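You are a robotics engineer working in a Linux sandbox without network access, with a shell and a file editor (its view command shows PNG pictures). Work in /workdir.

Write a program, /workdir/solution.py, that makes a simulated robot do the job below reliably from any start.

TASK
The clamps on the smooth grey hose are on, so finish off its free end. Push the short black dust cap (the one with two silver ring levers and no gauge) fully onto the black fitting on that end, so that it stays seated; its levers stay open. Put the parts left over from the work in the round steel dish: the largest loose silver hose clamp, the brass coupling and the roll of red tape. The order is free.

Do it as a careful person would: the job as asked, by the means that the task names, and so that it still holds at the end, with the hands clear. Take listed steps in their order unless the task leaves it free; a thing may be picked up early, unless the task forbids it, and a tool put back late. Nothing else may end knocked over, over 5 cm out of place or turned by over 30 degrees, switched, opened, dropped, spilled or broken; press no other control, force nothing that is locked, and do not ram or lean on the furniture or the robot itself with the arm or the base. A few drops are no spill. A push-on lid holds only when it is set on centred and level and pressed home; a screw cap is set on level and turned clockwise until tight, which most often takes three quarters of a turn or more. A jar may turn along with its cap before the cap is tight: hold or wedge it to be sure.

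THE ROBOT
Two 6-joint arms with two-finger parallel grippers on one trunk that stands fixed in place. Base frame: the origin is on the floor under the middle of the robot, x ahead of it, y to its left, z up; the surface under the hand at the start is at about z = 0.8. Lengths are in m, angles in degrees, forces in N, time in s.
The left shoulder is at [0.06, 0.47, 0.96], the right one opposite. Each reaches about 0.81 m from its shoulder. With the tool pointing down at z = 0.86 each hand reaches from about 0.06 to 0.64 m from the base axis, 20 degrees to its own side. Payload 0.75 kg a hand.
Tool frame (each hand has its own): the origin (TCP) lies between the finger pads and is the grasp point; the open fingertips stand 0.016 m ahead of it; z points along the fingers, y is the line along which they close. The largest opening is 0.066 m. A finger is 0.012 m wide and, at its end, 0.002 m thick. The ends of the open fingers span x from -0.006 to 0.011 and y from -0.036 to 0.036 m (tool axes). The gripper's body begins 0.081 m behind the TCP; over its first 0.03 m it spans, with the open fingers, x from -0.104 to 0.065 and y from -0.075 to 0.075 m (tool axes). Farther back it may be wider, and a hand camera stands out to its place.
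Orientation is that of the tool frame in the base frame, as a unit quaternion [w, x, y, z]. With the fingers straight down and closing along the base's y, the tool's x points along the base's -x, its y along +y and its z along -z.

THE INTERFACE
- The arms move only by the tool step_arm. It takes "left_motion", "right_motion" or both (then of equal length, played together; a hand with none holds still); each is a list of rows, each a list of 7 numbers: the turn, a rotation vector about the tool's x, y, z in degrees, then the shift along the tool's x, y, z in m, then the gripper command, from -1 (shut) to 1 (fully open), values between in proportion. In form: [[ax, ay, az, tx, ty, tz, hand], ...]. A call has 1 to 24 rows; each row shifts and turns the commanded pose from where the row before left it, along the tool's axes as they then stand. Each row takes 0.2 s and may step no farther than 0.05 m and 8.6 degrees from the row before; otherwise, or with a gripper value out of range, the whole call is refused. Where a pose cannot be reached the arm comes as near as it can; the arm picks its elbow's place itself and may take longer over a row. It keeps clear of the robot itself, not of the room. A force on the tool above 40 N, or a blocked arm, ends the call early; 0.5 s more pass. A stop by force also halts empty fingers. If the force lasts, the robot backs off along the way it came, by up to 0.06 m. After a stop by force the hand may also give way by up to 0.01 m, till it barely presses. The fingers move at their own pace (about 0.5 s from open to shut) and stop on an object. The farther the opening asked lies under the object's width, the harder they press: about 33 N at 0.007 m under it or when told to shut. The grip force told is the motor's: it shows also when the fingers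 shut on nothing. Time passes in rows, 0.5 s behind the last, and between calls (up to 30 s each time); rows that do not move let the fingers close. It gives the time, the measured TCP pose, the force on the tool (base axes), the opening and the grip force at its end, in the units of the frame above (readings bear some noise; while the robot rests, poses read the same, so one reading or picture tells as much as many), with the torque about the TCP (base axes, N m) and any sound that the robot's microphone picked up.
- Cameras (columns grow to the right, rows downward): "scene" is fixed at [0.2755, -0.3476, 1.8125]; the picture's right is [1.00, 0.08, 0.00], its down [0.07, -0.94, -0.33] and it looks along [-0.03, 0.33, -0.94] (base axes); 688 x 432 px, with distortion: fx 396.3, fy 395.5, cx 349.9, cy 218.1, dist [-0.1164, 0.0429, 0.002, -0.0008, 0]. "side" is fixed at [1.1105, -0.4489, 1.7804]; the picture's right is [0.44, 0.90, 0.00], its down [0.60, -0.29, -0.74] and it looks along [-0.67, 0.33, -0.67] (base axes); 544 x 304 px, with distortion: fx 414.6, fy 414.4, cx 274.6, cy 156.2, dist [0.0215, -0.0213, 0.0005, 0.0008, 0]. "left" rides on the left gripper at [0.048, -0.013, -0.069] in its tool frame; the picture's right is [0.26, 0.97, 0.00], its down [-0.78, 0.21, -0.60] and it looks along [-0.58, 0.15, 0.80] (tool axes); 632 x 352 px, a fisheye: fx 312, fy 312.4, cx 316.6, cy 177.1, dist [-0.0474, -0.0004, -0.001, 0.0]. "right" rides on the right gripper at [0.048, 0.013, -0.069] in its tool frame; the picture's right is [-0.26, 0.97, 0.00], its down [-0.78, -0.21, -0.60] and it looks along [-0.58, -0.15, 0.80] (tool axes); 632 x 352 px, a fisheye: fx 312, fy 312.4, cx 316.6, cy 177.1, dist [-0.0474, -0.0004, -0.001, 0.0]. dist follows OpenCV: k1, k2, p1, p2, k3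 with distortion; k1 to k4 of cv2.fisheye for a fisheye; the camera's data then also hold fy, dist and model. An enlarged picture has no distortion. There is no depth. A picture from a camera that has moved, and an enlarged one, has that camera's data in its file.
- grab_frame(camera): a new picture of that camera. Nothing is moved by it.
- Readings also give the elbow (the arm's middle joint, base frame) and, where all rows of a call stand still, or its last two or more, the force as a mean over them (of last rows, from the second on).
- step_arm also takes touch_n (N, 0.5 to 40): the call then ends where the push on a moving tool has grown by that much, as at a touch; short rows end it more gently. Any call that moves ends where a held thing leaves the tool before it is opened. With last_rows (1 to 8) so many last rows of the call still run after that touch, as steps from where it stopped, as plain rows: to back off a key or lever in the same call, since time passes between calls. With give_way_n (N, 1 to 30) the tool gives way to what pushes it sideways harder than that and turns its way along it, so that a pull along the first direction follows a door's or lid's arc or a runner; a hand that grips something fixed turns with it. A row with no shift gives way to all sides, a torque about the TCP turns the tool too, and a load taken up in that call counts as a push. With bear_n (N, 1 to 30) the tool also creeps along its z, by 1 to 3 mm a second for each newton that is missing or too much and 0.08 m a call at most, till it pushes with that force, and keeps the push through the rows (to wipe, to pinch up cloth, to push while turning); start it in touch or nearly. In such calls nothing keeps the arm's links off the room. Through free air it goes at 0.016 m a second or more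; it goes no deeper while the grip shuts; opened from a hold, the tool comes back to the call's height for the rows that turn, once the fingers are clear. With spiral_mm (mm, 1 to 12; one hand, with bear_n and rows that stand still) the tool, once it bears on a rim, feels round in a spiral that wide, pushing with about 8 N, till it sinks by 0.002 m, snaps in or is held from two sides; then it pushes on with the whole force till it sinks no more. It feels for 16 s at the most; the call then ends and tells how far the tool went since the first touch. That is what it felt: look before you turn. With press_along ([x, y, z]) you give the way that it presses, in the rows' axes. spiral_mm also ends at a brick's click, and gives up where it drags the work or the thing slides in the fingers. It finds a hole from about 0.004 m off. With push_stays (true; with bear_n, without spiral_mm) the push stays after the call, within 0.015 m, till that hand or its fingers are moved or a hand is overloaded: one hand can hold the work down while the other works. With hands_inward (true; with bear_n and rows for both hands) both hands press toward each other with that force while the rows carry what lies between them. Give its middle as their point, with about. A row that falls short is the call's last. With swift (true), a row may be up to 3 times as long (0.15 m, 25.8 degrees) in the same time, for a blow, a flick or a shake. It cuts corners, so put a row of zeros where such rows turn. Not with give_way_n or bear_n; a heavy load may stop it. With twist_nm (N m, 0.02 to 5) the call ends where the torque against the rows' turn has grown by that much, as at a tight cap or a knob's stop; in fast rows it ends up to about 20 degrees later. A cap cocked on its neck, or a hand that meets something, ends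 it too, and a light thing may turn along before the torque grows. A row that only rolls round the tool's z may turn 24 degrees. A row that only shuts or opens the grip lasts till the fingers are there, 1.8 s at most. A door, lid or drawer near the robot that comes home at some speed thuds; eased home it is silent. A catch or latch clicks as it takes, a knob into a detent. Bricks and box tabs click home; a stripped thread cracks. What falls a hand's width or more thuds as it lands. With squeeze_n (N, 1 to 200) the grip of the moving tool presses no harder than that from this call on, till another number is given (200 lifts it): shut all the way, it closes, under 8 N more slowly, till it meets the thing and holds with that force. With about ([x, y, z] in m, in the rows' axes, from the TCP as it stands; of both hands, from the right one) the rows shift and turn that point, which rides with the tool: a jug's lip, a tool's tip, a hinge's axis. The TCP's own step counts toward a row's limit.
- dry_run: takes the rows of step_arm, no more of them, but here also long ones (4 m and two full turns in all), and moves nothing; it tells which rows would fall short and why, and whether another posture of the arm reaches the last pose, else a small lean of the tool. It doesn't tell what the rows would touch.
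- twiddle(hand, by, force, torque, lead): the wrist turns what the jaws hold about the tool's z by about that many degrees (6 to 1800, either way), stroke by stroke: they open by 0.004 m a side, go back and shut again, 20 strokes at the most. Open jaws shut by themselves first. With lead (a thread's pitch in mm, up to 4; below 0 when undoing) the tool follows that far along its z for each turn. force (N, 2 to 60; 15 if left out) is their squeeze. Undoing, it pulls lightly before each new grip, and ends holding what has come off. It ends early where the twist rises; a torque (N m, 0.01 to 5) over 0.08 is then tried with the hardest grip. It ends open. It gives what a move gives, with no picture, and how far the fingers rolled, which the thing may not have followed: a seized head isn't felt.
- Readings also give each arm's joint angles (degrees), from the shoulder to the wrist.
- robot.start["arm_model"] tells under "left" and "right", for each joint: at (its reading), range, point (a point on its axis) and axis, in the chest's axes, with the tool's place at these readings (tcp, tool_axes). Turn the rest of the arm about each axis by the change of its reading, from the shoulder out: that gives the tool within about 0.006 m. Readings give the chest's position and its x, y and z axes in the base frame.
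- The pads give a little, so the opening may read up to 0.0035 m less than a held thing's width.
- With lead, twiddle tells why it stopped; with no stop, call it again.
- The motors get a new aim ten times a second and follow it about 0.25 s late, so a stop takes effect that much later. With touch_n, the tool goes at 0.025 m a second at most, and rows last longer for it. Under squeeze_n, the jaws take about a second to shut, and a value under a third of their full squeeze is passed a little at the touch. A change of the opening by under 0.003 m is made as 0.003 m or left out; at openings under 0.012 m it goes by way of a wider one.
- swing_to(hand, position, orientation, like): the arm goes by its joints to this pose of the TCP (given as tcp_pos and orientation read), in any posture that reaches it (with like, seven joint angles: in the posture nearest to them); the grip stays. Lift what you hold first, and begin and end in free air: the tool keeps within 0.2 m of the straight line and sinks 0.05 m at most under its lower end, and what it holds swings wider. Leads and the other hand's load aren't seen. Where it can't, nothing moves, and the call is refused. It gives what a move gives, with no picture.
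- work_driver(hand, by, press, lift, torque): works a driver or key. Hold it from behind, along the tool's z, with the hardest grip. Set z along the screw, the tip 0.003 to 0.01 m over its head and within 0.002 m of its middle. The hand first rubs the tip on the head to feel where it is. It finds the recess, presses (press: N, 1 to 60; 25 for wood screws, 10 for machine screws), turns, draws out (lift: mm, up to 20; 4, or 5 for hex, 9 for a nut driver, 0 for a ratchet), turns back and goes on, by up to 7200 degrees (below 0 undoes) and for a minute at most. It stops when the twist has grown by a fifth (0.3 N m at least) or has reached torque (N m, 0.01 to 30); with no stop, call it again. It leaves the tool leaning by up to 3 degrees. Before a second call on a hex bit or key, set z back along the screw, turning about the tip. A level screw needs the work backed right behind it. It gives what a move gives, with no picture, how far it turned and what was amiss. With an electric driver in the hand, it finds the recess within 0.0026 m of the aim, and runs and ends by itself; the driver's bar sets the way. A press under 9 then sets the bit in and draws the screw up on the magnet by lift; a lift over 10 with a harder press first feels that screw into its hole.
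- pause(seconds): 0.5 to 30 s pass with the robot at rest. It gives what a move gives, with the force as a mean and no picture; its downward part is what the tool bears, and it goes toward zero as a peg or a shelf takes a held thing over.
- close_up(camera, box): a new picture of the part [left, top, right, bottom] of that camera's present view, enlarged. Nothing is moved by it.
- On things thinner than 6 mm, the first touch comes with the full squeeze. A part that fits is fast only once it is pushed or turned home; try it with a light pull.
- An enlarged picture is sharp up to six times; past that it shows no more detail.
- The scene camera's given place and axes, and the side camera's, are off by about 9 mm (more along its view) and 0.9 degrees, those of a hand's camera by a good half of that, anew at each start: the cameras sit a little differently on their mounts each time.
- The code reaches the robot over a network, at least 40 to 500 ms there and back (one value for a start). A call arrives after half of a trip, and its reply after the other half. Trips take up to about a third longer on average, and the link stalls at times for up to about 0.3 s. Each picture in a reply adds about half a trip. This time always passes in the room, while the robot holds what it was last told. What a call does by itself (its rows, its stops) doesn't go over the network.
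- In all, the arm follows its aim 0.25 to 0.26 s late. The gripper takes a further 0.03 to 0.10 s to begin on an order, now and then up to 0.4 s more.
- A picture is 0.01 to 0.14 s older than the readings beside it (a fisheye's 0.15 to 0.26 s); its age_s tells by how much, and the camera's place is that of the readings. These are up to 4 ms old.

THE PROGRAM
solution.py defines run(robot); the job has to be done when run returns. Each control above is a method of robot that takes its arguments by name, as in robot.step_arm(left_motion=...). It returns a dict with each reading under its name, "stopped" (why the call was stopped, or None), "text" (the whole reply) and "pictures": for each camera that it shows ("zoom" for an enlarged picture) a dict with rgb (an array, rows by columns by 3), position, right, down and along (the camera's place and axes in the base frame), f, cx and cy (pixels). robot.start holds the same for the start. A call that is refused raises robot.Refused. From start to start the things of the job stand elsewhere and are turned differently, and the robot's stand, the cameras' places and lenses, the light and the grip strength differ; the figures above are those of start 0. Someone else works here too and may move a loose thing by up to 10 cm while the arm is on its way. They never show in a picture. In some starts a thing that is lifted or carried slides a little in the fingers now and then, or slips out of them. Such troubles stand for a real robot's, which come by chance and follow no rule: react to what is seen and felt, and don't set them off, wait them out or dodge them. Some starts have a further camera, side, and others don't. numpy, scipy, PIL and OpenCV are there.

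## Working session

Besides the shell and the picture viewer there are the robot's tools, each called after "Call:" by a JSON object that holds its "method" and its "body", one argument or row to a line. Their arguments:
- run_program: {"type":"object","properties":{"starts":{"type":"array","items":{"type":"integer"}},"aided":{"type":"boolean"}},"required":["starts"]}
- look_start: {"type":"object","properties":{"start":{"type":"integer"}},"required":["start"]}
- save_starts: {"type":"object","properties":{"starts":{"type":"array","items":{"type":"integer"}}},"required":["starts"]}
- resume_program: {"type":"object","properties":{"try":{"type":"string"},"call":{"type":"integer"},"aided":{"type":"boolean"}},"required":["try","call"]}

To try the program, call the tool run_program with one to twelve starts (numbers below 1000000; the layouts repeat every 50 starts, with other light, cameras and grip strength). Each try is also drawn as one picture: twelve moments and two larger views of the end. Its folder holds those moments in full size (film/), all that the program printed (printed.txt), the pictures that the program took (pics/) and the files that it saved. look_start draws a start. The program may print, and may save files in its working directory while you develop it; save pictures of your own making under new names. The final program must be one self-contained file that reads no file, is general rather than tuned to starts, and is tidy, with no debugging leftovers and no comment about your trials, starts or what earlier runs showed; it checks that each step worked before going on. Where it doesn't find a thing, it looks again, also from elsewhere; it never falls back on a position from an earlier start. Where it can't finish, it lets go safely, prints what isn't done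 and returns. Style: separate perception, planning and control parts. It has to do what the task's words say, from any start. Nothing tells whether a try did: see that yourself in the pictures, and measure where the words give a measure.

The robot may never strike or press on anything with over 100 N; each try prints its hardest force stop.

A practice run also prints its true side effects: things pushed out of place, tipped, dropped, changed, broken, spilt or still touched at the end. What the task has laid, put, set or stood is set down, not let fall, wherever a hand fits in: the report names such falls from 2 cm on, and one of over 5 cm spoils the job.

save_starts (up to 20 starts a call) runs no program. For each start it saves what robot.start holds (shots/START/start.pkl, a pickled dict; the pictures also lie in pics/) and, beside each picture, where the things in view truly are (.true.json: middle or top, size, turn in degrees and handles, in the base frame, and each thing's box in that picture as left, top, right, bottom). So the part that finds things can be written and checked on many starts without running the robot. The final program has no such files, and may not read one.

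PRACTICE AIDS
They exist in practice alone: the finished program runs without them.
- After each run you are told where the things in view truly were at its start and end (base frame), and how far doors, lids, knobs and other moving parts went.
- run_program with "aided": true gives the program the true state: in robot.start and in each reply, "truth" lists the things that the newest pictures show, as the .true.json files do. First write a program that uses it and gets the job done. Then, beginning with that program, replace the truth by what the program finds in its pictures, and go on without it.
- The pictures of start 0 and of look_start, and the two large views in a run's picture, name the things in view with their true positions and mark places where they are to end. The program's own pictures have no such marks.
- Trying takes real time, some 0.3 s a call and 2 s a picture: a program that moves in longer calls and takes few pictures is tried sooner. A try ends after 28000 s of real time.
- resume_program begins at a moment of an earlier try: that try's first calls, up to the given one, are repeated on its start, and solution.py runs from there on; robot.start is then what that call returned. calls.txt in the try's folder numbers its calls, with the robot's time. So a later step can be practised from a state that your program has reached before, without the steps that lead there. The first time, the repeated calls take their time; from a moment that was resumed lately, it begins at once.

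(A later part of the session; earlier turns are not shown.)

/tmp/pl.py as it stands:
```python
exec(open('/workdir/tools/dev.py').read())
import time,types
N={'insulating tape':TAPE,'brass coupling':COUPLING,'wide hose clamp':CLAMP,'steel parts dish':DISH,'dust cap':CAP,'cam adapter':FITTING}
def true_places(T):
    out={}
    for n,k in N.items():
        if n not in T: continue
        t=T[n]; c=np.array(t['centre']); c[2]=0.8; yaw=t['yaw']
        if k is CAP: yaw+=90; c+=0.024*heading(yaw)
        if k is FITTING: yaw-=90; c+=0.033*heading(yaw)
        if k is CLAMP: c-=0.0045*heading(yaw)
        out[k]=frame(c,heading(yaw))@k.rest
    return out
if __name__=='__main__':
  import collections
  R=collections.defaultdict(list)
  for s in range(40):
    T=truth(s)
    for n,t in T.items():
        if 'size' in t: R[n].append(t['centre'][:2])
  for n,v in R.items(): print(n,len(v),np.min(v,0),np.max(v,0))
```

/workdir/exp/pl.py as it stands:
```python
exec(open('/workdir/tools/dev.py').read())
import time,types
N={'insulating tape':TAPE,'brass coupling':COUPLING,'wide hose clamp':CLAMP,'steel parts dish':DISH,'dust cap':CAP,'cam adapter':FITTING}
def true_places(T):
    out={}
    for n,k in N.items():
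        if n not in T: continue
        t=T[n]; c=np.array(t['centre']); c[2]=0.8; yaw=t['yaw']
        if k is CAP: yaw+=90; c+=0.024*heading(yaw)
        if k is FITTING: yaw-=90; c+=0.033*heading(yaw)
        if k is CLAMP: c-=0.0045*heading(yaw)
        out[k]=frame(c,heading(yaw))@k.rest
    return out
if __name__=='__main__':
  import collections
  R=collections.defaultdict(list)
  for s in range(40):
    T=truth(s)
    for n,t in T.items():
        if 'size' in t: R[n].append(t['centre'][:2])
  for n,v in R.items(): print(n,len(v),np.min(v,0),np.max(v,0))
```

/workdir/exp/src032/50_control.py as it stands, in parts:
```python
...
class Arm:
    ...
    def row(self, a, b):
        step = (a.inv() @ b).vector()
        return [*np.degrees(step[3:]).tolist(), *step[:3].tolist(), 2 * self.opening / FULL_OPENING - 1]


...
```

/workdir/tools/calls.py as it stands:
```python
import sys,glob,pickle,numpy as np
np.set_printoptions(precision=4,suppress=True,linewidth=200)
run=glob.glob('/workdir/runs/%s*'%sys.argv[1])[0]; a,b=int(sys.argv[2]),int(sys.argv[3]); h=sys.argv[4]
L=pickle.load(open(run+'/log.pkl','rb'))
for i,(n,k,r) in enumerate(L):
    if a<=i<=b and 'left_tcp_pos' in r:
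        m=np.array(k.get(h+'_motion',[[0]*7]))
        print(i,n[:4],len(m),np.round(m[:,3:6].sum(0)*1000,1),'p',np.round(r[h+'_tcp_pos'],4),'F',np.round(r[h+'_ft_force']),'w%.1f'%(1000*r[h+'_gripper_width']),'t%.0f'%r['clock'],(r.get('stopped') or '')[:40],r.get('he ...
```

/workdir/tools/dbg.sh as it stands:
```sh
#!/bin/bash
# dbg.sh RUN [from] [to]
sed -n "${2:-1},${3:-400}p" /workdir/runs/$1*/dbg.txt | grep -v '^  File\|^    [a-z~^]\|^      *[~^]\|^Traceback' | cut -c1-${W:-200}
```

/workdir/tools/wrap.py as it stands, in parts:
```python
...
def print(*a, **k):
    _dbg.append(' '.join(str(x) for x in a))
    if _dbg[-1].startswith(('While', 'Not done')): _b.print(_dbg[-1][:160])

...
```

```bash
cd /workdir; for s in 127 130 138; do echo == $s; W=150 tools/dbg.sh 034_start$s | grep -B7 -A12 -m1 MISHAP | cut -c1-150; done; echo; for r in runs/03*; do grep -B1 -m1 'measure: mouth' $r/dbg.txt | head -1 | awk '{printf "%s ", $3}'; done
```

```text
== 127
     [71] close_on: R p[ 0.276 -0.255  0.82 ] off[-2. -2. -4.] w12.9 q[ 46.   5. 137.  -4.  28.   9.] s0.277 lean 10 twist -6 err [-0.2  0.  -2. ] fz9
     [79] lower: True(0.340 0.028 0.818 y-125 p-8)[-0.5 -0.6  1.3]
     [80] let_go: R p[0.339 0.028 0.818] off[-2. -1. -6.] w26.7 q[61. 47. 63. -0. 62.  6.] s0.546
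[83] inspect L tape
     [85] spot: {tape: 0.98, cap: 0.9}(0.323 0.035 0.800 y0 p0)
  fit18  score 0.10 moved [16.4 11.5  7.1] [ 1.1 -1.1 -0. ] at [0.339 0.046 0.807] yaw -0.0 pitch 1.1
  fit19  score 0.07 moved [-19.2 -18.8 -10.7] [-5.   1.1  0.1] at [0.304 0.016 0.789] yaw 0.0 pitch -1.1
   MISHAP in close_on the left hand lost sight of the red tape
While dealing with the red tape: the left hand lost sight of the red tape.
[89] look_round [tape] [tape cap]
     [94] search: {cap: 0.9, tape: 0.96} dish(0.384 0.196 0.799 y-0 p-0) fitting(0.467 -0.310 0.821 y136 p5) cap(0.355 -0.074 0.818 y180 p0) tape(0.40
[94] stow tape
[94] inspect L tape
     [97] spot: {tape: 0.99, cap: 0.23}(0.397 0.068 0.800 y0 p0)
  fit20  score 0.70 moved [-0.1 -0.7 -0.6] [ 0.2 -0.4 -0. ] at [0.397 0.067 0.799] yaw -0.0 pitch 0.4
  fit21  score 0.72 moved [-0.2 -0.  -0.4] [ 0.3 -0.  -0. ] at [0.397 0.067 0.799] yaw -0.0 pitch 0.4
  fit22  score 0.72 moved [ 0.1 -0.3 -0.1] [ 0.1 -0.   0. ] at [0.397 0.067 0.799] yaw -0.0 pitch 0.4
     [115] close_on: L p[0.377 0.052 0.819] off[ 1. -3. 16.] w13.5 q[53. 43. 70. -1. 67. -7.] s0.528 lean 1 twist -7 err [ 1.   0.  -0.4] fz-1
  fit23  score 0.57 moved [-0.3  0.3  0.3] [-0.2  0.2 -0. ] at [0.384 0.197 0.799] yaw -0.0 pitch -0.4
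     [123] lower: True(0.352 0.212 0.833 y120 p-0)[ 0.1 -1.2  1.8]
== 130
     [6] search: {dish: 0.97, fitting: 0.93, cap: 0.95, coupling: 0.74, clamp: 0.86, tape: 0.99} dish(0.373 0.208 0.800 y0 p0) fitting(0.476 -0.305 0.
[6] stow coupling
[6] inspect L coupling
     [8] spot: {coupling: 1.0, cap: 0.85, clamp: 0.86}(0.249 0.030 0.800 y90 p0)
  fit3  score 0.91 moved [ 4.6 -3.8 -4.6] [-2.6  1.  -2.3] at [0.253 0.035 0.795] yaw 87.7 pitch -1.0
  fit4  score 0.12 moved [-16.7  14.4  -0.3] [-1.7 -1.6 -4.2] at [0.238 0.019 0.795] yaw 83.7 pitch 0.9
  fit5  score 0.20 moved [-10.  -42.4   4.6] [ 3.2 -0.5  7.1] at [0.295 0.023 0.802] yaw 94.8 pitch -0.6
   MISHAP in close_on the left hand lost sight of the brass coupling
While dealing with the brass coupling: the left hand lost sight of the brass coupling.
[16] look_round [coupling] [coupling clamp tape cap]
     [21] search: {cap: 0.95, coupling: 0.62, clamp: 0.87, tape: 1.0} dish(0.373 0.208 0.800 y0 p0) fitting(0.476 -0.305 0.821 y136 p5) cap(0.364 -0.0
[21] stow coupling
[21] inspect L coupling
     [23] spot: {coupling: 0.99, cap: 0.45, clamp: 0.88, tape: 0.0}(0.332 0.027 0.800 y90 p0)
  fit6  score 0.94 moved [ 4.5 -3.2 -3.8] [-1.3 -0.5 -1.9] at [0.336 0.031 0.796] yaw 88.1 pitch 0.6
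  fit7  score 0.95 moved [0.5 1.  0.8] [-0.1  0.  -0.7] at [0.335 0.032 0.797] yaw 87.4 pitch 0.6
  fit8  score 0.95 moved [-0.2  1.2 -0.1] [-0.1  0.  -0.4] at [0.333 0.032 0.797] yaw 87.1 pitch 0.5
     [35] close_on: L p[0.335 0.031 0.816] off[-1.  0. -4.] w51.0 q[58. 42. 73. -1. 65. 56.] s0.519 lean 1 twist 56 err [ 0.1 -0.  -1.9] fz2
  fit9  score 0.75 moved [-16.6  -0.9  -0.6] [ 0.3 -0.3 -0. ] at [0.356 0.207 0.799] yaw -0.0 pitch 0.3
     [43] lower: True(0.386 0.197 0.833 y160 p0)[0.3 0.6 1.6]
== 138

0.51 0.35 0.71 0.47 0.47 0.50 0.42 0.47 0.44 0.62 0.48 0.39 0.40 0.42 0.45 0.49 0.51 0.51 0.54 0.56 0.59 0.43 0.41 0.45 0.29 0.55 0.46 0.48 0.56 0.54 0.43 0.37 0.59 0.46 0.45 0.57 
```

```bash
cd /workdir; grep -l "lost sight of the dust" runs/034*/printed.txt; ls runs/034_start138 | head -5; ls runs/034_start139 | head -4; for s in 138 139 126 127; do ls runs/034_start$s | wc -l; done; grep -n MISHAP runs/034_start138/dbg.txt; df -h /workdir | tail -1; du -sh runs
```

```text
runs/034_start118/printed.txt
runs/034_start138/printed.txt
calls.txt
dbg.txt
film
film.png
fit001.jpg
calls.txt
dbg.txt
film
film.png
65
70
66
69
/dev/vda        252G  4.0G   78G   5% /
2.4G	runs
```

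```bash
cd /workdir; cat runs/034_start138/printed.txt | head -3 | cut -c1-200; wc runs/034_start138/dbg.txt; grep -n -i "while" runs/034_start138/dbg.txt; W=150 tools/dbg.sh 034_start138 | tail -32 | cut -c1-150
```

```text
While dealing with the dust cap: the right hand lost sight of the dust cap.
  117  2130 11763 runs/034_start138/dbg.txt
108:While dealing with the dust cap: the right hand lost sight of the dust cap.
  fit45  score 0.41 moved [ 0.4 -0.7  0.3] [-0.  0. -0.] at [ 0.467 -0.113  0.871] yaw -68.5 pitch -21.0
     [170] measure: mouth [-1.9  0.1 -0.4] axis [0.8 1.5] L p[ 0.454 -0.096  0.878] off[ 2. -2.  1.] w38.2 q[ 51.  47.  76. -57. -17. -29.] s0.510
  fit46  score 0.42 moved [-0.1 -0.3 -0.3] [-0.1  0.  -0.2] at [ 0.467 -0.115  0.87 ] yaw -68.7 pitch -21.0
  fit47  score 0.48 moved [ 0.4 -0.   0.3] [ 0.3 -0.1  0.1] at [ 0.483 -0.152  0.865] yaw -66.4 pitch -16.6
     [173] measure: mouth [-4.4  0.5 -0.3] axis [0.8 1.6] L p[ 0.455 -0.098  0.877] off[ 2. -2.  0.] w38.2 q[ 51.  47.  76. -58. -17. -28.] s0.513
  fit48  score 0.36 moved [ 0.9 -0.3  0.4] [-0.4  0.7  0.5] at [ 0.469 -0.121  0.869] yaw -68.3 pitch -21.7
     [175] measure: mouth [-10.5   0.7   0.3] axis [0.5 0.9] L p[ 0.457 -0.102  0.875] off[ 2. -3. -0.] w38.2 q[ 51.  48.  74. -60. -17. -27.] s0.517
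  fit49  score 0.35 moved [ 0.1 -0.2 -0.3] [-0.2  0.4  0.1] at [ 0.471 -0.126  0.866] yaw -68.1 pitch -22.1
  fit50  score 0.48 moved [ 0.1  0.  -0.2] [ 0.1 -0.1  0.1] at [ 0.483 -0.152  0.866] yaw -66.3 pitch -16.7
     [178] measure: mouth [-16.2   0.7  -0.1] axis [0.4 0.6] L p[ 0.459 -0.107  0.873] off[ 2. -3. -0.] w38.2 q[ 51.  50.  72. -62. -16. -25.] s0.522
  fit51  score 0.27 moved [ 0.1 -0.6  0.6] [ 0.8  0.9 -0.1] at [ 0.474 -0.131  0.864] yaw -68.1 pitch -23.0
     [180] measure: mouth [-22.5   0.2   0.5] axis [ 0.5 -0.3] L p[ 0.462 -0.112  0.871] off[ 1. -3.  0.] w38.2 q[ 51.  51.  70. -64. -16. -22.] s0.52
     [181] bear: g0 f=8/8 L[ 2. -1. -0.] R[ -2. -12.  -9.] R p[ 0.483 -0.152  0.866] off[-8. 21. 19.] w22.1 q[ 31.  40.  69.  17.  71. -89.] s0.530
     [182] bear: g[-0.7 -0.3  0. ] f=14/14 L[4. 2. 3.] R[ -5. -21. -12.] R p[ 0.482 -0.152  0.865] off[-14.  32.  23.] w22.2 q[ 31.  40.  69.  17.  71
     [183] bear: g[-2.1 -0.9  0. ] f=19/19 L[-1. 11.  7.] R[ -9. -29. -14.] R p[ 0.479 -0.153  0.865] off[-20.  41.  24.] w22.2 q[ 31.  40.  69.  16. 
[183] rock 
   [184] step_arm  ['heard: snap']
     [185] bear: g0 f=0/0 L[ 5. -7. -3.] R[ 7.  0. -4.] R p[ 0.476 -0.148  0.865] off[ 0.  7. 14.] w22.1 q[ 32.  40.  69.  16.  72. -89.] s0.531
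     [186] let_go: L p[ 0.455 -0.114  0.868] off[ 1. -1.  9.] w65.9 q[ 52.  51.  70. -60. -15. -26.] s0.526
[186] part_hands 
  fit52  score 0.20 moved [-4.5  0.7 -1.7] [-2.7 -1.8 -1. ] at [ 0.476 -0.159  0.854] yaw -68.1 pitch -21.7
  fit53  score 0.25 moved [-3.3  1.5 -0.1] [-10.3  -2.8   2.3] at [ 0.478 -0.16   0.854] yaw -64.3 pitch -21.2
While dealing with the dust cap: the right hand lost sight of the dust cap.
[190] lay_hose_back 
     [196] let_go: R p[ 0.488 -0.235  0.83 ] off[-0. -0. -1.] w42.2 q[  33.   42.   71.  -11.   77. -102.] s0.524
[200] look_round [cap fitting] [cap]
     [204] search: {fitting: 0.8, cap: 0.87} dish(0.391 0.354 0.800 y0 p-1) fitting(0.464 -0.211 0.821 y152 p5) cap(0.485 -0.216 0.818 y-36 p0)
  fit54  score 0.68 moved [ 1.5 -3.1 -4.3] [-0.  -0.3  0. ] at [0.392 0.351 0.795] yaw 0.0 pitch -0.7
  fit55  score 0.79 moved [ 5.3  2.1 -4.4] [ 0.  -0.2  7.3] at [0.423 0.355 0.813] yaw 74.6 pitch 2.7
  fit56  score 0.61 moved [-2.2  2.2  0.1] [ 0.  -0.3 -1.2] at [0.367 0.33  0.816] yaw 18.7 pitch 0.3
  fit57  score 0.64 moved [-1.8  3.1 -0.2] [-0.3  0.   4.1] at [0.375 0.381 0.814] yaw -0.7 pitch -0.0
     [209] look_in_dish: coupling(0.031 0.004 0.813 y75 p3) clamp(-0.025 -0.021 0.816 y19 p0) tape(-0.017 0.029 0.814 y-1 p-0)
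```

```bash
cd /workdir; W=150 tools/dbg.sh 034_start121 | sed -n '/stow clamp/,/stow tape/p' | cut -c1-140 | head -32; echo; W=170 tools/dbg.sh 034_start132 | sed -n '/draw_hose/,$p' | grep -v '^  fit' | cut -c1-170 | head -70
```

```text
[33] stow clamp
[33] inspect L clamp
     [35] spot: {clamp: 0.86, cap: 0.57}(0.455 0.040 0.800 y180 p0)
  fit9  score 0.55 moved [2.1 2.6 0.5] [-2.8  3.6 12.7] at [0.452 0.037 0.801] yaw -167.4 pitch -3.9
  fit10  score 0.58 moved [3.4 3.2 1.8] [-0.1  0.7 -3.7] at [0.45  0.033 0.802] yaw -171.1 pitch -4.4
  fit11  score 0.55 moved [ 1.5 -0.1 -0.6] [-0.1 -0.4  0.7] at [0.448 0.033 0.801] yaw -170.4 pitch -4.1
     [51] close_on: L p[0.447 0.031 0.822] off[ 1.  4. -4.] w42.1 q[ 52.  53.  52. -11.  70.  45.] s0.568 lean 12 twist 42 err [0.6 0.  0.8]
  fit12  score 0.63 moved [0.6 3.5 1.2] [-0.1  0.2 -0. ] at [0.375 0.252 0.798] yaw -0.1 pitch 1.7
     [58] lower: False(0.375 0.213 0.832 y90 p-8)[ 2.4 -5.2 24.5]
     [59] let_go: L p[0.374 0.211 0.847] off[-3.  5. -6.] w54.3 q[ 36.  18. 109.   9.  48. -60.] s0.398
  fit13  score 0.64 moved [ 0.2 -2.6 -0.9] [ 0.2 -0.  -0. ] at [0.375 0.249 0.797] yaw -0.1 pitch 1.8
  fit14  score 0.11 moved [-5.4 -1.5  0.8] [ 1.3 -1.2  8.1] at [0.381 0.201 0.837] yaw 118.0 pitch -0.3
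  fit15  score 0.28 moved [ 33.  -12.9  -6.3] [ -5.9   2.4 -17.3] at [0.379 0.241 0.829] yaw 92.4 pitch -2.6
     [65] look_in_dish: coupling(0.033 0.005 0.811 y-118 p-3)
   MISHAP in stow the wide clamp is not seen in the dish
While dealing with the wide clamp: the wide clamp is not seen in the dish.
[65] look_round [clamp] [clamp tape cap]
     [69] search: {cap: 0.93, clamp: 0.37, tape: 0.99} dish(0.375 0.249 0.797 y-0 p2) fitting(0.467 -0.266 0.821 y136 p5) cap(0.352 -0.032 0
     [72] search: {clamp: 0.39} dish(0.375 0.249 0.797 y-0 p2) fitting(0.467 -0.266 0.821 y136 p5) cap(0.352 -0.032 0.818 y180 p0) tape(0.28
     [74] search: {clamp: 0.39} dish(0.375 0.249 0.797 y-0 p2) fitting(0.467 -0.266 0.821 y136 p5) cap(0.352 -0.032 0.818 y180 p0) tape(0.28
     [77] search: {clamp: 0.35} dish(0.375 0.249 0.797 y-0 p2) fitting(0.467 -0.266 0.821 y136 p5) cap(0.352 -0.032 0.818 y180 p0) tape(0.28
     [80] search: {clamp: 0.32} dish(0.375 0.249 0.797 y-0 p2) fitting(0.467 -0.266 0.821 y136 p5) cap(0.352 -0.032 0.818 y180 p0) tape(0.28
     [83] search: {clamp: 0.43} dish(0.375 0.249 0.797 y-0 p2) fitting(0.467 -0.266 0.821 y136 p5) cap(0.352 -0.032 0.818 y180 p0) tape(0.28
[84] stow clamp
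  fit16  score 0.65 moved [ 0.9 -5.2 -2.4] [-0.1 -0.1 -0. ] at [0.376 0.244 0.795] yaw -0.1 pitch 1.9
  fit17  score 0.23 moved [ 3.2 -2.9  1.7] [-0.3  1.2 18.1] at [0.379 0.241 0.815] yaw 18.1 pitch -1.3
  fit18  score 0.29 moved [ 5.3 -4.6  8. ] [-4.8 -7.8 -7.2] at [0.381 0.24  0.822] yaw -6.9 pitch 8.0
     [88] look_in_dish: coupling(0.033 0.005 0.811 y-118 p-3)
   MISHAP in stow the wide clamp is not seen in the dish
While dealing with the wide clamp: the wide clamp is not seen in the dish.
[88] look_round [clamp] [clamp tape cap]
     [92] search: {cap: 0.93, clamp: 0.37, tape: 0.99} dish(0.376 0.244 0.795 y-0 p2) fitting(0.467 -0.266 0.821 y136 p5) cap(0.352 -0.032 0

[183] draw_hose 
     [195] draw_hose: R p[ 0.54  -0.15   0.867] off[ 4.  9. 38.] w22.6 q[ 28.  54.  42.  17.  85. -91.] s0.584(0.522 -0.111 0.873 y114 p21) held[-43.3  -2.2   7.1]
[195] insert 
     [200] measure: mouth [ 40.1   6.8 -14.2] axis [0.5 4.2] L p[ 0.497 -0.049  0.899] off[-1. -1. -2.] w36.9 q[ 44.  44.  79. -65. -21. -29.] s0.502
     [202] measure: mouth [31.2  2.8 -4.4] axis [-1.2 -0. ] L p[ 0.507 -0.063  0.908] off[-0. -2. -2.] w36.9 q[ 45.  45.  71. -94. -16.   0.] s0.524
     [204] measure: mouth [20.6  2.8 -1.7] axis [0.6 0.2] L p[ 0.512 -0.073  0.907] off[ 1. -0. -1.] w36.9 q[  45.   48.   67. -102.  -18.    9.] s0.536
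     [207] measure: mouth [16.1 -1.5 -0.7] axis [0.  0.1] L p[ 0.517 -0.076  0.907] off[ 0. -2. -2.] w36.9 q[  45.   49.   64. -107.  -18.   14.] s0.542
     [209] measure: mouth [ 9.6 -0.8 -0.4] axis [-0.1 -0. ] L p[ 0.519 -0.082  0.905] off[-0. -2. -2.] w36.9 q[  46.   50.   62. -110.  -18.   17.] s0.547
     [211] measure: mouth [ 6.3  0.4 -0.1] axis [ 0.4 -0.9] L p[ 0.519 -0.085  0.903] off[ 0. -2. -2.] w36.9 q[  46.   51.   61. -111.  -18.   19.] s0.550
     [213] measure: mouth [ 3.2 -0.4 -0.6] axis [ 0.  -1.5] L p[ 0.521 -0.087  0.902] off[ 0. -3. -2.] w36.9 q[  46.   52.   60. -112.  -18.   20.] s0.552
     [215] measure: mouth [-1.7  0.   1.1] axis [-0.6 -1.1] L p[ 0.522 -0.092  0.901] off[ 0. -2. -2.] w36.9 q[  46.   52.   58. -115.  -18.   22.] s0.556
     [218] measure: mouth [-5.2 -0.7 -0.5] axis [-1.8 -0.2] L p[ 0.524 -0.094  0.898] off[-1. -2. -2.] w36.9 q[  46.   53.   57. -116.  -18.   24.] s0.559
     [220] measure: mouth [-10.6  -1.1  -0.2] axis [-1.8  0.1] L p[ 0.526 -0.098  0.896] off[-1. -2. -2.] w36.9 q[  46.   55.   54. -119.  -18.   27.] s0.563
     [223] measure: mouth [-15.9  -1.4  -0.1] axis [-1.6 -1.1] L p[ 0.528 -0.103  0.894] off[-1. -2. -2.] w36.9 q[  47.   56.   52. -121.  -18.   30.] s0.568
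     [225] measure: mouth [-18.1  -0.8   0.1] axis [-1.5 -1.3] L p[ 0.529 -0.106  0.892] off[-1. -3. -3.] w36.9 q[  47.   57.   50. -124.  -18.   32.] s0.571
   [226] step_arm stopped in row 5 (right hand): the force on the tool passed its limit at 40 N (the reading []
     [226] bear: g0 f=8/8 L[-2.  1. -1.] R[-8. -4. -1.] R p[ 0.538 -0.15   0.869] off[0. 0. 0.] w22.6 q[ 28.  54.  41.  16.  86. -89.] s0.586
   [227] step_arm stopped in row 6 (right hand): the force on the tool passed its limit at 40 N (the reading []
     [227] bear: g[-1.  -0.4  0. ] f=14/14 L[-10.   7.   2.] R[-27. -16.  -5.] R p[ 0.535 -0.153  0.862] off[0. 0. 0.] w22.6 q[ 28.  54.  42.  16.  86. -90.] s0.583
     [228] bear: g[-4.4 -2.   0. ] f=19/12 L[-0.  9.  5.] R[34.  2. -4.] R p[ 0.533 -0.152  0.859] off[-16.  33.  25.] w22.6 q[ 28.  54.  43.  16.  86. -93.] s0.583
[228] rock 
   [229] step_arm stopped in row 9 (right hand): the force on the tool passed its limit at 40 N (the reading ['heard: snap']
     [230] bear: g0 f=0/0 L[-0.  1. -2.] R[ 6.  2. -5.] R p[ 0.532 -0.153  0.859] off[ 0.  8. 16.] w22.3 q[ 29.  54.  43.  15.  86. -93.] s0.583
     [231] let_go: L p[ 0.518 -0.116  0.883] off[-1. -2.  9.] w66.0 q[  48.   58.   50. -124.  -18.   32.] s0.572
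[231] part_hands 
[234] lay_hose_back 
   [235] step_arm stopped in row 2 (right hand): the force on the tool passed its limit at 40 N (the reading []
   MISHAP in lay_hose_back stopped in row 2 (right hand): the force on the tool passed its limit at 40 N (the readings are from after the stop); the commanded pose is now
While dealing with the dust cap: stopped in row 2 (right hand): the force on the tool passed its limit at 40 N (the readings are from after the stop); the commanded pose 
[235] lay_hose_back 
   [236] step_arm stopped in row 1 (right hand): the force on the tool passed its limit at 40 N (the reading []
   MISHAP in lay_hose_back stopped in row 1 (right hand): the force on the tool passed its limit at 40 N (the readings are from after the stop); the commanded pose is now
[236] lay_hose_back 
   [237] step_arm stopped in row 1 (right hand): the force on the tool passed its limit at 40 N (the reading []
   MISHAP in lay_hose_back stopped in row 1 (right hand): the force on the tool passed its limit at 40 N (the readings are from after the stop); the commanded pose is now
[237] put_back R
   [239] step_arm stopped in row 2 (right hand): the force on the tool passed its limit at 40 N (the reading []
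   MISHAP in lower stopped in row 2 (right hand): the force on the tool passed its limit at 40 N (the readings are from after the stop); the commanded pose is now the me
[239] put_back R
   [241] step_arm stopped in row 3 (right hand): the force on the tool passed its limit at 40 N (the reading ['the right forearm leant on something, up to 6 N']
   MISHAP in lower stopped in row 3 (right hand): the force on the tool passed its limit at 40 N (the readings are from after the stop); the commanded pose is now the me
[241] look_round [cap fitting] []
   [242] step_arm stopped in row 2 (right hand): the force on the tool passed its limit at 40 N (the reading []
   MISHAP in look_round stopped in row 2 (right hand): the force on the tool passed its limit at 40 N (the readings are from after the stop); the commanded pose is now th
While dealing with the dust cap: stopped in row 2 (right hand): the force on the tool passed its limit at 40 N (the readings are from after the stop); the commanded pose 
[242] lay_hose_back 
   [243] step_arm stopped in row 5 (right hand): the force on the tool passed its limit at 40 N (the reading []
   MISHAP in lay_hose_back stopped in row 5 (right hand): the force on the tool passed its limit at 40 N (the readings are from after the stop); the commanded pose is now
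[243] lay_hose_back 
     [251] let_go: R p[ 0.545 -0.23   0.836] off[-1.  1. -5.] w38.4 q[  32.   52.   51.  -16.   85. -107.] s0.569
[255] look_round [cap fitting] []
     [259] search: {fitting: 0.81, cap: 0.92} dish(0.372 0.215 0.799 y0 p-1) fitting(0.523 -0.233 0.821 y152 p5) cap(0.544 -0.240 0.818 y-36 p0)
     [264] look_in_dish: coupling(0.033 0.013 0.810 y-121 p-1) clamp(-0.008 -0.026 0.818 y-115 p-0) tape(-0.022 0.023 0.814 y25 p0)
```

```bash
cd /workdir; python3 tools/calls.py 034_start132 176 195 right | cut -c1-100; python3 tools/calls.py 034_start132 231 252 right | cut -c1-100; python3 - <<'E'
import json,glob,collections
D=collections.defaultdict(list)
for s in range(40):
    for f in glob.glob(f'shots/{s}/pics/*.true.json'):
        t=json.load(open(f)); t=t if isinstance(t,list) else t.get('things',t)
        it=t.items() if isinstance(t,dict) else [(x.get('name'),x) for x in t]
        m=[v for k,v in it if k in('nut driver',)]
        if m: D[tuple(round(x,2) for x in m[0]['middle'][:2])].append(s); break
print(dict(D))
E
cat exp/pd.py
```

```text
177 step 1 [-1.7 -0.8  7.8] p [ 0.5395 -0.2311  0.8292] F [7. 5. 4.] w54.6 t293  
178 step 1 [ 1.8  0.1 -0.4] p [ 0.5398 -0.2322  0.8269] F [9. 6. 4.] w54.6 t294  
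179 step 1 [ 2.1 -0.  -3.1] p [ 0.54   -0.2329  0.8268] F [-12.  -7.   0.] w54.6 t295  
180 step 1 [ 1.5 -0.4 -3.4] p [ 0.5404 -0.2334  0.827 ] F [-3. -1. -0.] w54.6 t296  
181 step 1 [ 0.9 -0.6 -3.4] p [ 0.542  -0.2327  0.8302] F [-16. -10.  -2.] w54.6 t297  
182 step 3 [0. 0. 0.] p [ 0.543  -0.2331  0.8307] F [-15. -10.  -0.] w22.3 t298  
184 step 3 [  1.6   3.8 -34.9] p [ 0.5418 -0.2289  0.8676] F [-32. -16.  -5.] w22.3 t301  
186 step 4 [-29.2 -27.   -3. ] p [ 0.5419 -0.1924  0.8696] F [ 1. -2.  3.] w22.3 t303  
188 step 4 [-35.6 -23.4  11.6] p [ 0.5402 -0.1507  0.8506] F [14.  5. -4.] w22.3 t306  
189 step 2 [-11.8  -2.  -16.4] p [ 0.539  -0.1479  0.8595] F [ 12.   4. -10.] w22.3 t307  
190 step 1 [-2.5 -0.8 -7. ] p [ 0.5381 -0.1484  0.8644] F [ -4.  -2. -13.] w22.3 t308  
191 step 1 [ 1.2 -0.8 -0.6] p [ 0.5384 -0.1498  0.8648] F [  5.   0. -10.] w22.3 t308  
192 step 1 [ 0.1 -1.   0.3] p [ 0.5399 -0.149   0.8659] F [21.  9. -7.] w22.3 t309  
194 step 2 [-0.2  0.4 -0. ] p [ 0.5402 -0.1505  0.867 ] F [-10.  -6. -12.] w22.6 t311  
231 step 1 [0 0 0] p [ 0.5318 -0.1532  0.8588] F [ 6.  1. -4.] w22.3 t366  
232 step 5 [36.5  2.9 -8.4] p [ 0.5467 -0.1821  0.8607] F [-20.  -9.  -7.] w22.3 t368  
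233 step 1 [0 0 0] p [ 0.5468 -0.1822  0.8607] F [-18.  -8.  -6.] w22.3 t370  
235 step 2 [ -0.2   8.3 -10.2] p [ 0.5431 -0.1888  0.8708] F [12.  5.  1.] w22.3 t373 stopped in row
236 step 1 [-0.7  1.4  0.4] p [ 0.5413 -0.1914  0.8742] F [-4. -2. -1.] w22.3 t374 stopped in row 1 
237 step 1 [-1.  -1.9  3.7] p [ 0.5402 -0.1933  0.8706] F [-4. -1. -1.] w22.3 t375 stopped in row 1 
238 step 4 [ -4.8  25.4 -42.2] p [ 0.5265 -0.2077  0.8932] F [34. 17. -6.] w22.0 t376  
239 step 7 [28.   0.3 17.9] p [ 0.5266 -0.2096  0.8946] F [-19.  -9.  -5.] w22.0 t378 stopped in row
240 step 4 [ -4.2  18.  -41.7] p [ 0.5164 -0.2145  0.9081] F [  7.   6. -15.] w22.3 t379  
241 step 5 [ 25.1 -15.5  38.5] p [ 0.5217 -0.2208  0.9072] F [-14.  -5.  -8.] w22.3 t380 stopped in 
242 step 23 [271.4 104.5 -99. ] p [ 0.5153 -0.2249  0.8954] F [-22. -10.  -8.] w23.6 t382 stopped in
243 step 5 [ -6.  -46.   20.9] p [ 0.5404 -0.1982  0.8672] F [-4. -2. -1.] w22.3 t384 stopped in row
244 step 1 [-7.8 -5.6 -2.5] p [ 0.5399 -0.1956  0.8596] F [-0. -2. -4.] w22.3 t385  
245 step 2 [ -7.1  -4.5 -10. ] p [ 0.54   -0.1907  0.8629] F [-19. -12. -10.] w22.3 t386  
246 step 4 [28.7 24.5 -6. ] p [ 0.5465 -0.2283  0.8681] F [23.  9. -2.] w22.6 t387  
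247 step 4 [-1.5 -0.7 36.7] p [ 0.5423 -0.232   0.8361] F [23. 13. -0.] w22.6 t389  
248 step 1 [ 0.2 -0.3  3.2] p [ 0.5418 -0.2319  0.8365] F [-11. -10.  -5.] w22.6 t390  
249 step 1 [ 0.6 -0.8  5. ] p [ 0.543  -0.2304  0.8412] F [-27. -19.  -3.] w22.6 t390  
250 step 1 [-0.4 -0.   9.9] p [ 0.5443 -0.2309  0.8362] F [-29. -18.   0.] w22.6 t391  
251 step 3 [0. 0. 0.] p [ 0.545  -0.2304  0.836 ] F [-17. -11.   1.] w38.4 t393  
252 step 5 [ -2.8   8.5 -63.6] p [ 0.5333 -0.2167  0.8745] F [-1. -1. -9.] w38.4 t395  
exec(open('/tmp/pl.py').read().split("if __name__")[0])
seen=set()
for s in range(40):
    st=start(s); L,R=Arm('left',st),Arm('right',st); P=true_places(truth(s))
    key=tuple(np.round(P[FITTING].p[:2]/0.05))
    if key in seen: continue
    seen.add(key)
    H=P[FITTING]@HOSE_HOLD.hand; path=plan_draw(L,H,P[FITTING])
    lifted=path[-1]@hand_pose(HOSE_HOLD.hand.p,180,-6).inv(); seated=end_on(facing(lifted,-SEAT_DEPTH))
    print(s,np.round(P[FITTING].p,3),'len %.3f'%apart(path[-1].p,H.p),'yaw %.0f'%bearing(lifted.R[:,0]),np.round(lifted.p,3),'bend %.0f stretch L %.3f R %.3f'%(side_bend(L,seated),stretch(L,seated),stretch(R,path[-1])), 'twistR %.0f'%twist(R,path[-1]))Traceback (most recent call last):
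  File "<stdin>", line 8, in <module>
KeyError: 'middle'
```

```bash
cd /workdir; cp exp/pl.py /tmp/ 2>/dev/null; python3 exp/pd.py; grep -B3 "MISHAP in measure" runs/034_start118/dbg.txt | grep fit | awk '{printf "%s ", $3}'; echo; for r in runs/03[0-4]*; do echo -n "${r#runs/} "; grep -m1 "draw_hose: " $r/dbg.txt | sed 's/.*draw_hose: R p//; s/ held.*//; s/  */ /g' | tr '\n' ' '; grep -c "stopped in row.*right hand.*\[" $r/dbg.txt; done | awk '{s=$0; sub(/.* s0/,"0",s); print substr(s,1,5), $0}' | sort -n | tail -12 | cut -c7-170
```

```text
0 [ 0.453 -0.309  0.821] len 0.130 yaw 111 [ 0.466 -0.167  0.875] bend 15 stretch L 0.570 R 0.499 twistR 86
1 [ 0.453 -0.209  0.821] len 0.085 yaw 113 [ 0.466 -0.113  0.875] bend 16 stretch L 0.525 R 0.527 twistR 83
2 [ 0.453 -0.259  0.821] len 0.085 yaw 111 [ 0.468 -0.162  0.875] bend 16 stretch L 0.566 R 0.502 twistR 86
8 [ 0.503 -0.259  0.821] len 0.115 yaw 115 [ 0.514 -0.134  0.875] bend 16 stretch L 0.569 R 0.562 twistR 89
20 [ 0.503 -0.308  0.821] len 0.155 yaw 115 [ 0.513 -0.143  0.875] bend 15 stretch L 0.575 R 0.557 twistR 90
23 [ 0.503 -0.209  0.821] len 0.085 yaw 116 [ 0.514 -0.114  0.875] bend 16 stretch L 0.554 R 0.573 twistR 88
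0.39 0.15 0.18 0.44 0.17 0.15 0.44 0.16 0.17 0.45 0.18 0.15 0.40 0.14 0.14 0.17 0.19 
032_start84 [ 0.529 -0.18 0.866] off[-11. 22. 11.] w22.4 q[ 26. 46. 58. 17. 77. -92.] s0.557(0.514 -0.140 0.873 y111 p25) 1
032_start81 [ 0.53 -0.18 0.864] off[-5. 20. 30.] w27.3 q[ 26. 46. 57. 17. 77. -91.] s0.558(0.518 -0.143 0.874 y109 p20) 0
032_start83 [ 0.533 -0.178 0.867] off[-9. 22. 27.] w22.7 q[ 26. 46. 57. 17. 77. -91.] s0.559(0.518 -0.136 0.874 y108 p24) 1
032_start70 [ 0.532 -0.178 0.865] off[-6. 19. 20.] w23.0 q[ 26. 47. 56. 17. 78. -91.] s0.561(0.518 -0.136 0.870 y107 p21) 0
032_start75 [ 0.533 -0.174 0.866] off[-5. 19. 28.] w22.7 q[ 26. 47. 56. 17. 77. -91.] s0.561(0.517 -0.134 0.873 y111 p22) 1
034_start135 [ 0.53 -0.175 0.865] off[ 2. 12. 32.] w22.7 q[ 26. 47. 55. 18. 78. -94.] s0.561(0.514 -0.136 0.875 y113 p24) 0
031_start61 [ 0.532 -0.172 0.865] off[ 1. 10. 30.] w23.5 q[ 26. 47. 55. 17. 78. -90.] s0.563(0.517 -0.134 0.878 y111 p24) 1
034_start137 [ 0.533 -0.176 0.866] off[ 5. 11. 36.] w22.6 q[ 26. 48. 54. 18. 80. -93.] s0.565(0.516 -0.137 0.873 y114 p21) 0
030_start8 [ 0.532 -0.173 0.866] off[ 1. 12. 35.] w23.2 q[ 26. 48. 53. 18. 80. -94.] s0.566(0.515 -0.133 0.874 y111 p23) 0
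032_start73 [ 0.534 -0.151 0.866] off[ 1. 11. 34.] w24.2 q[ 28. 51. 48. 17. 81. -90.] s0.575(0.517 -0.114 0.878 y114 p27) 1
034_start132 [ 0.54 -0.15 0.867] off[ 4. 9. 38.] w22.6 q[ 28. 54. 42. 17. 85. -91.] s0.584(0.522 -0.111 0.873 y114 p21) 10
033_start3 0
```

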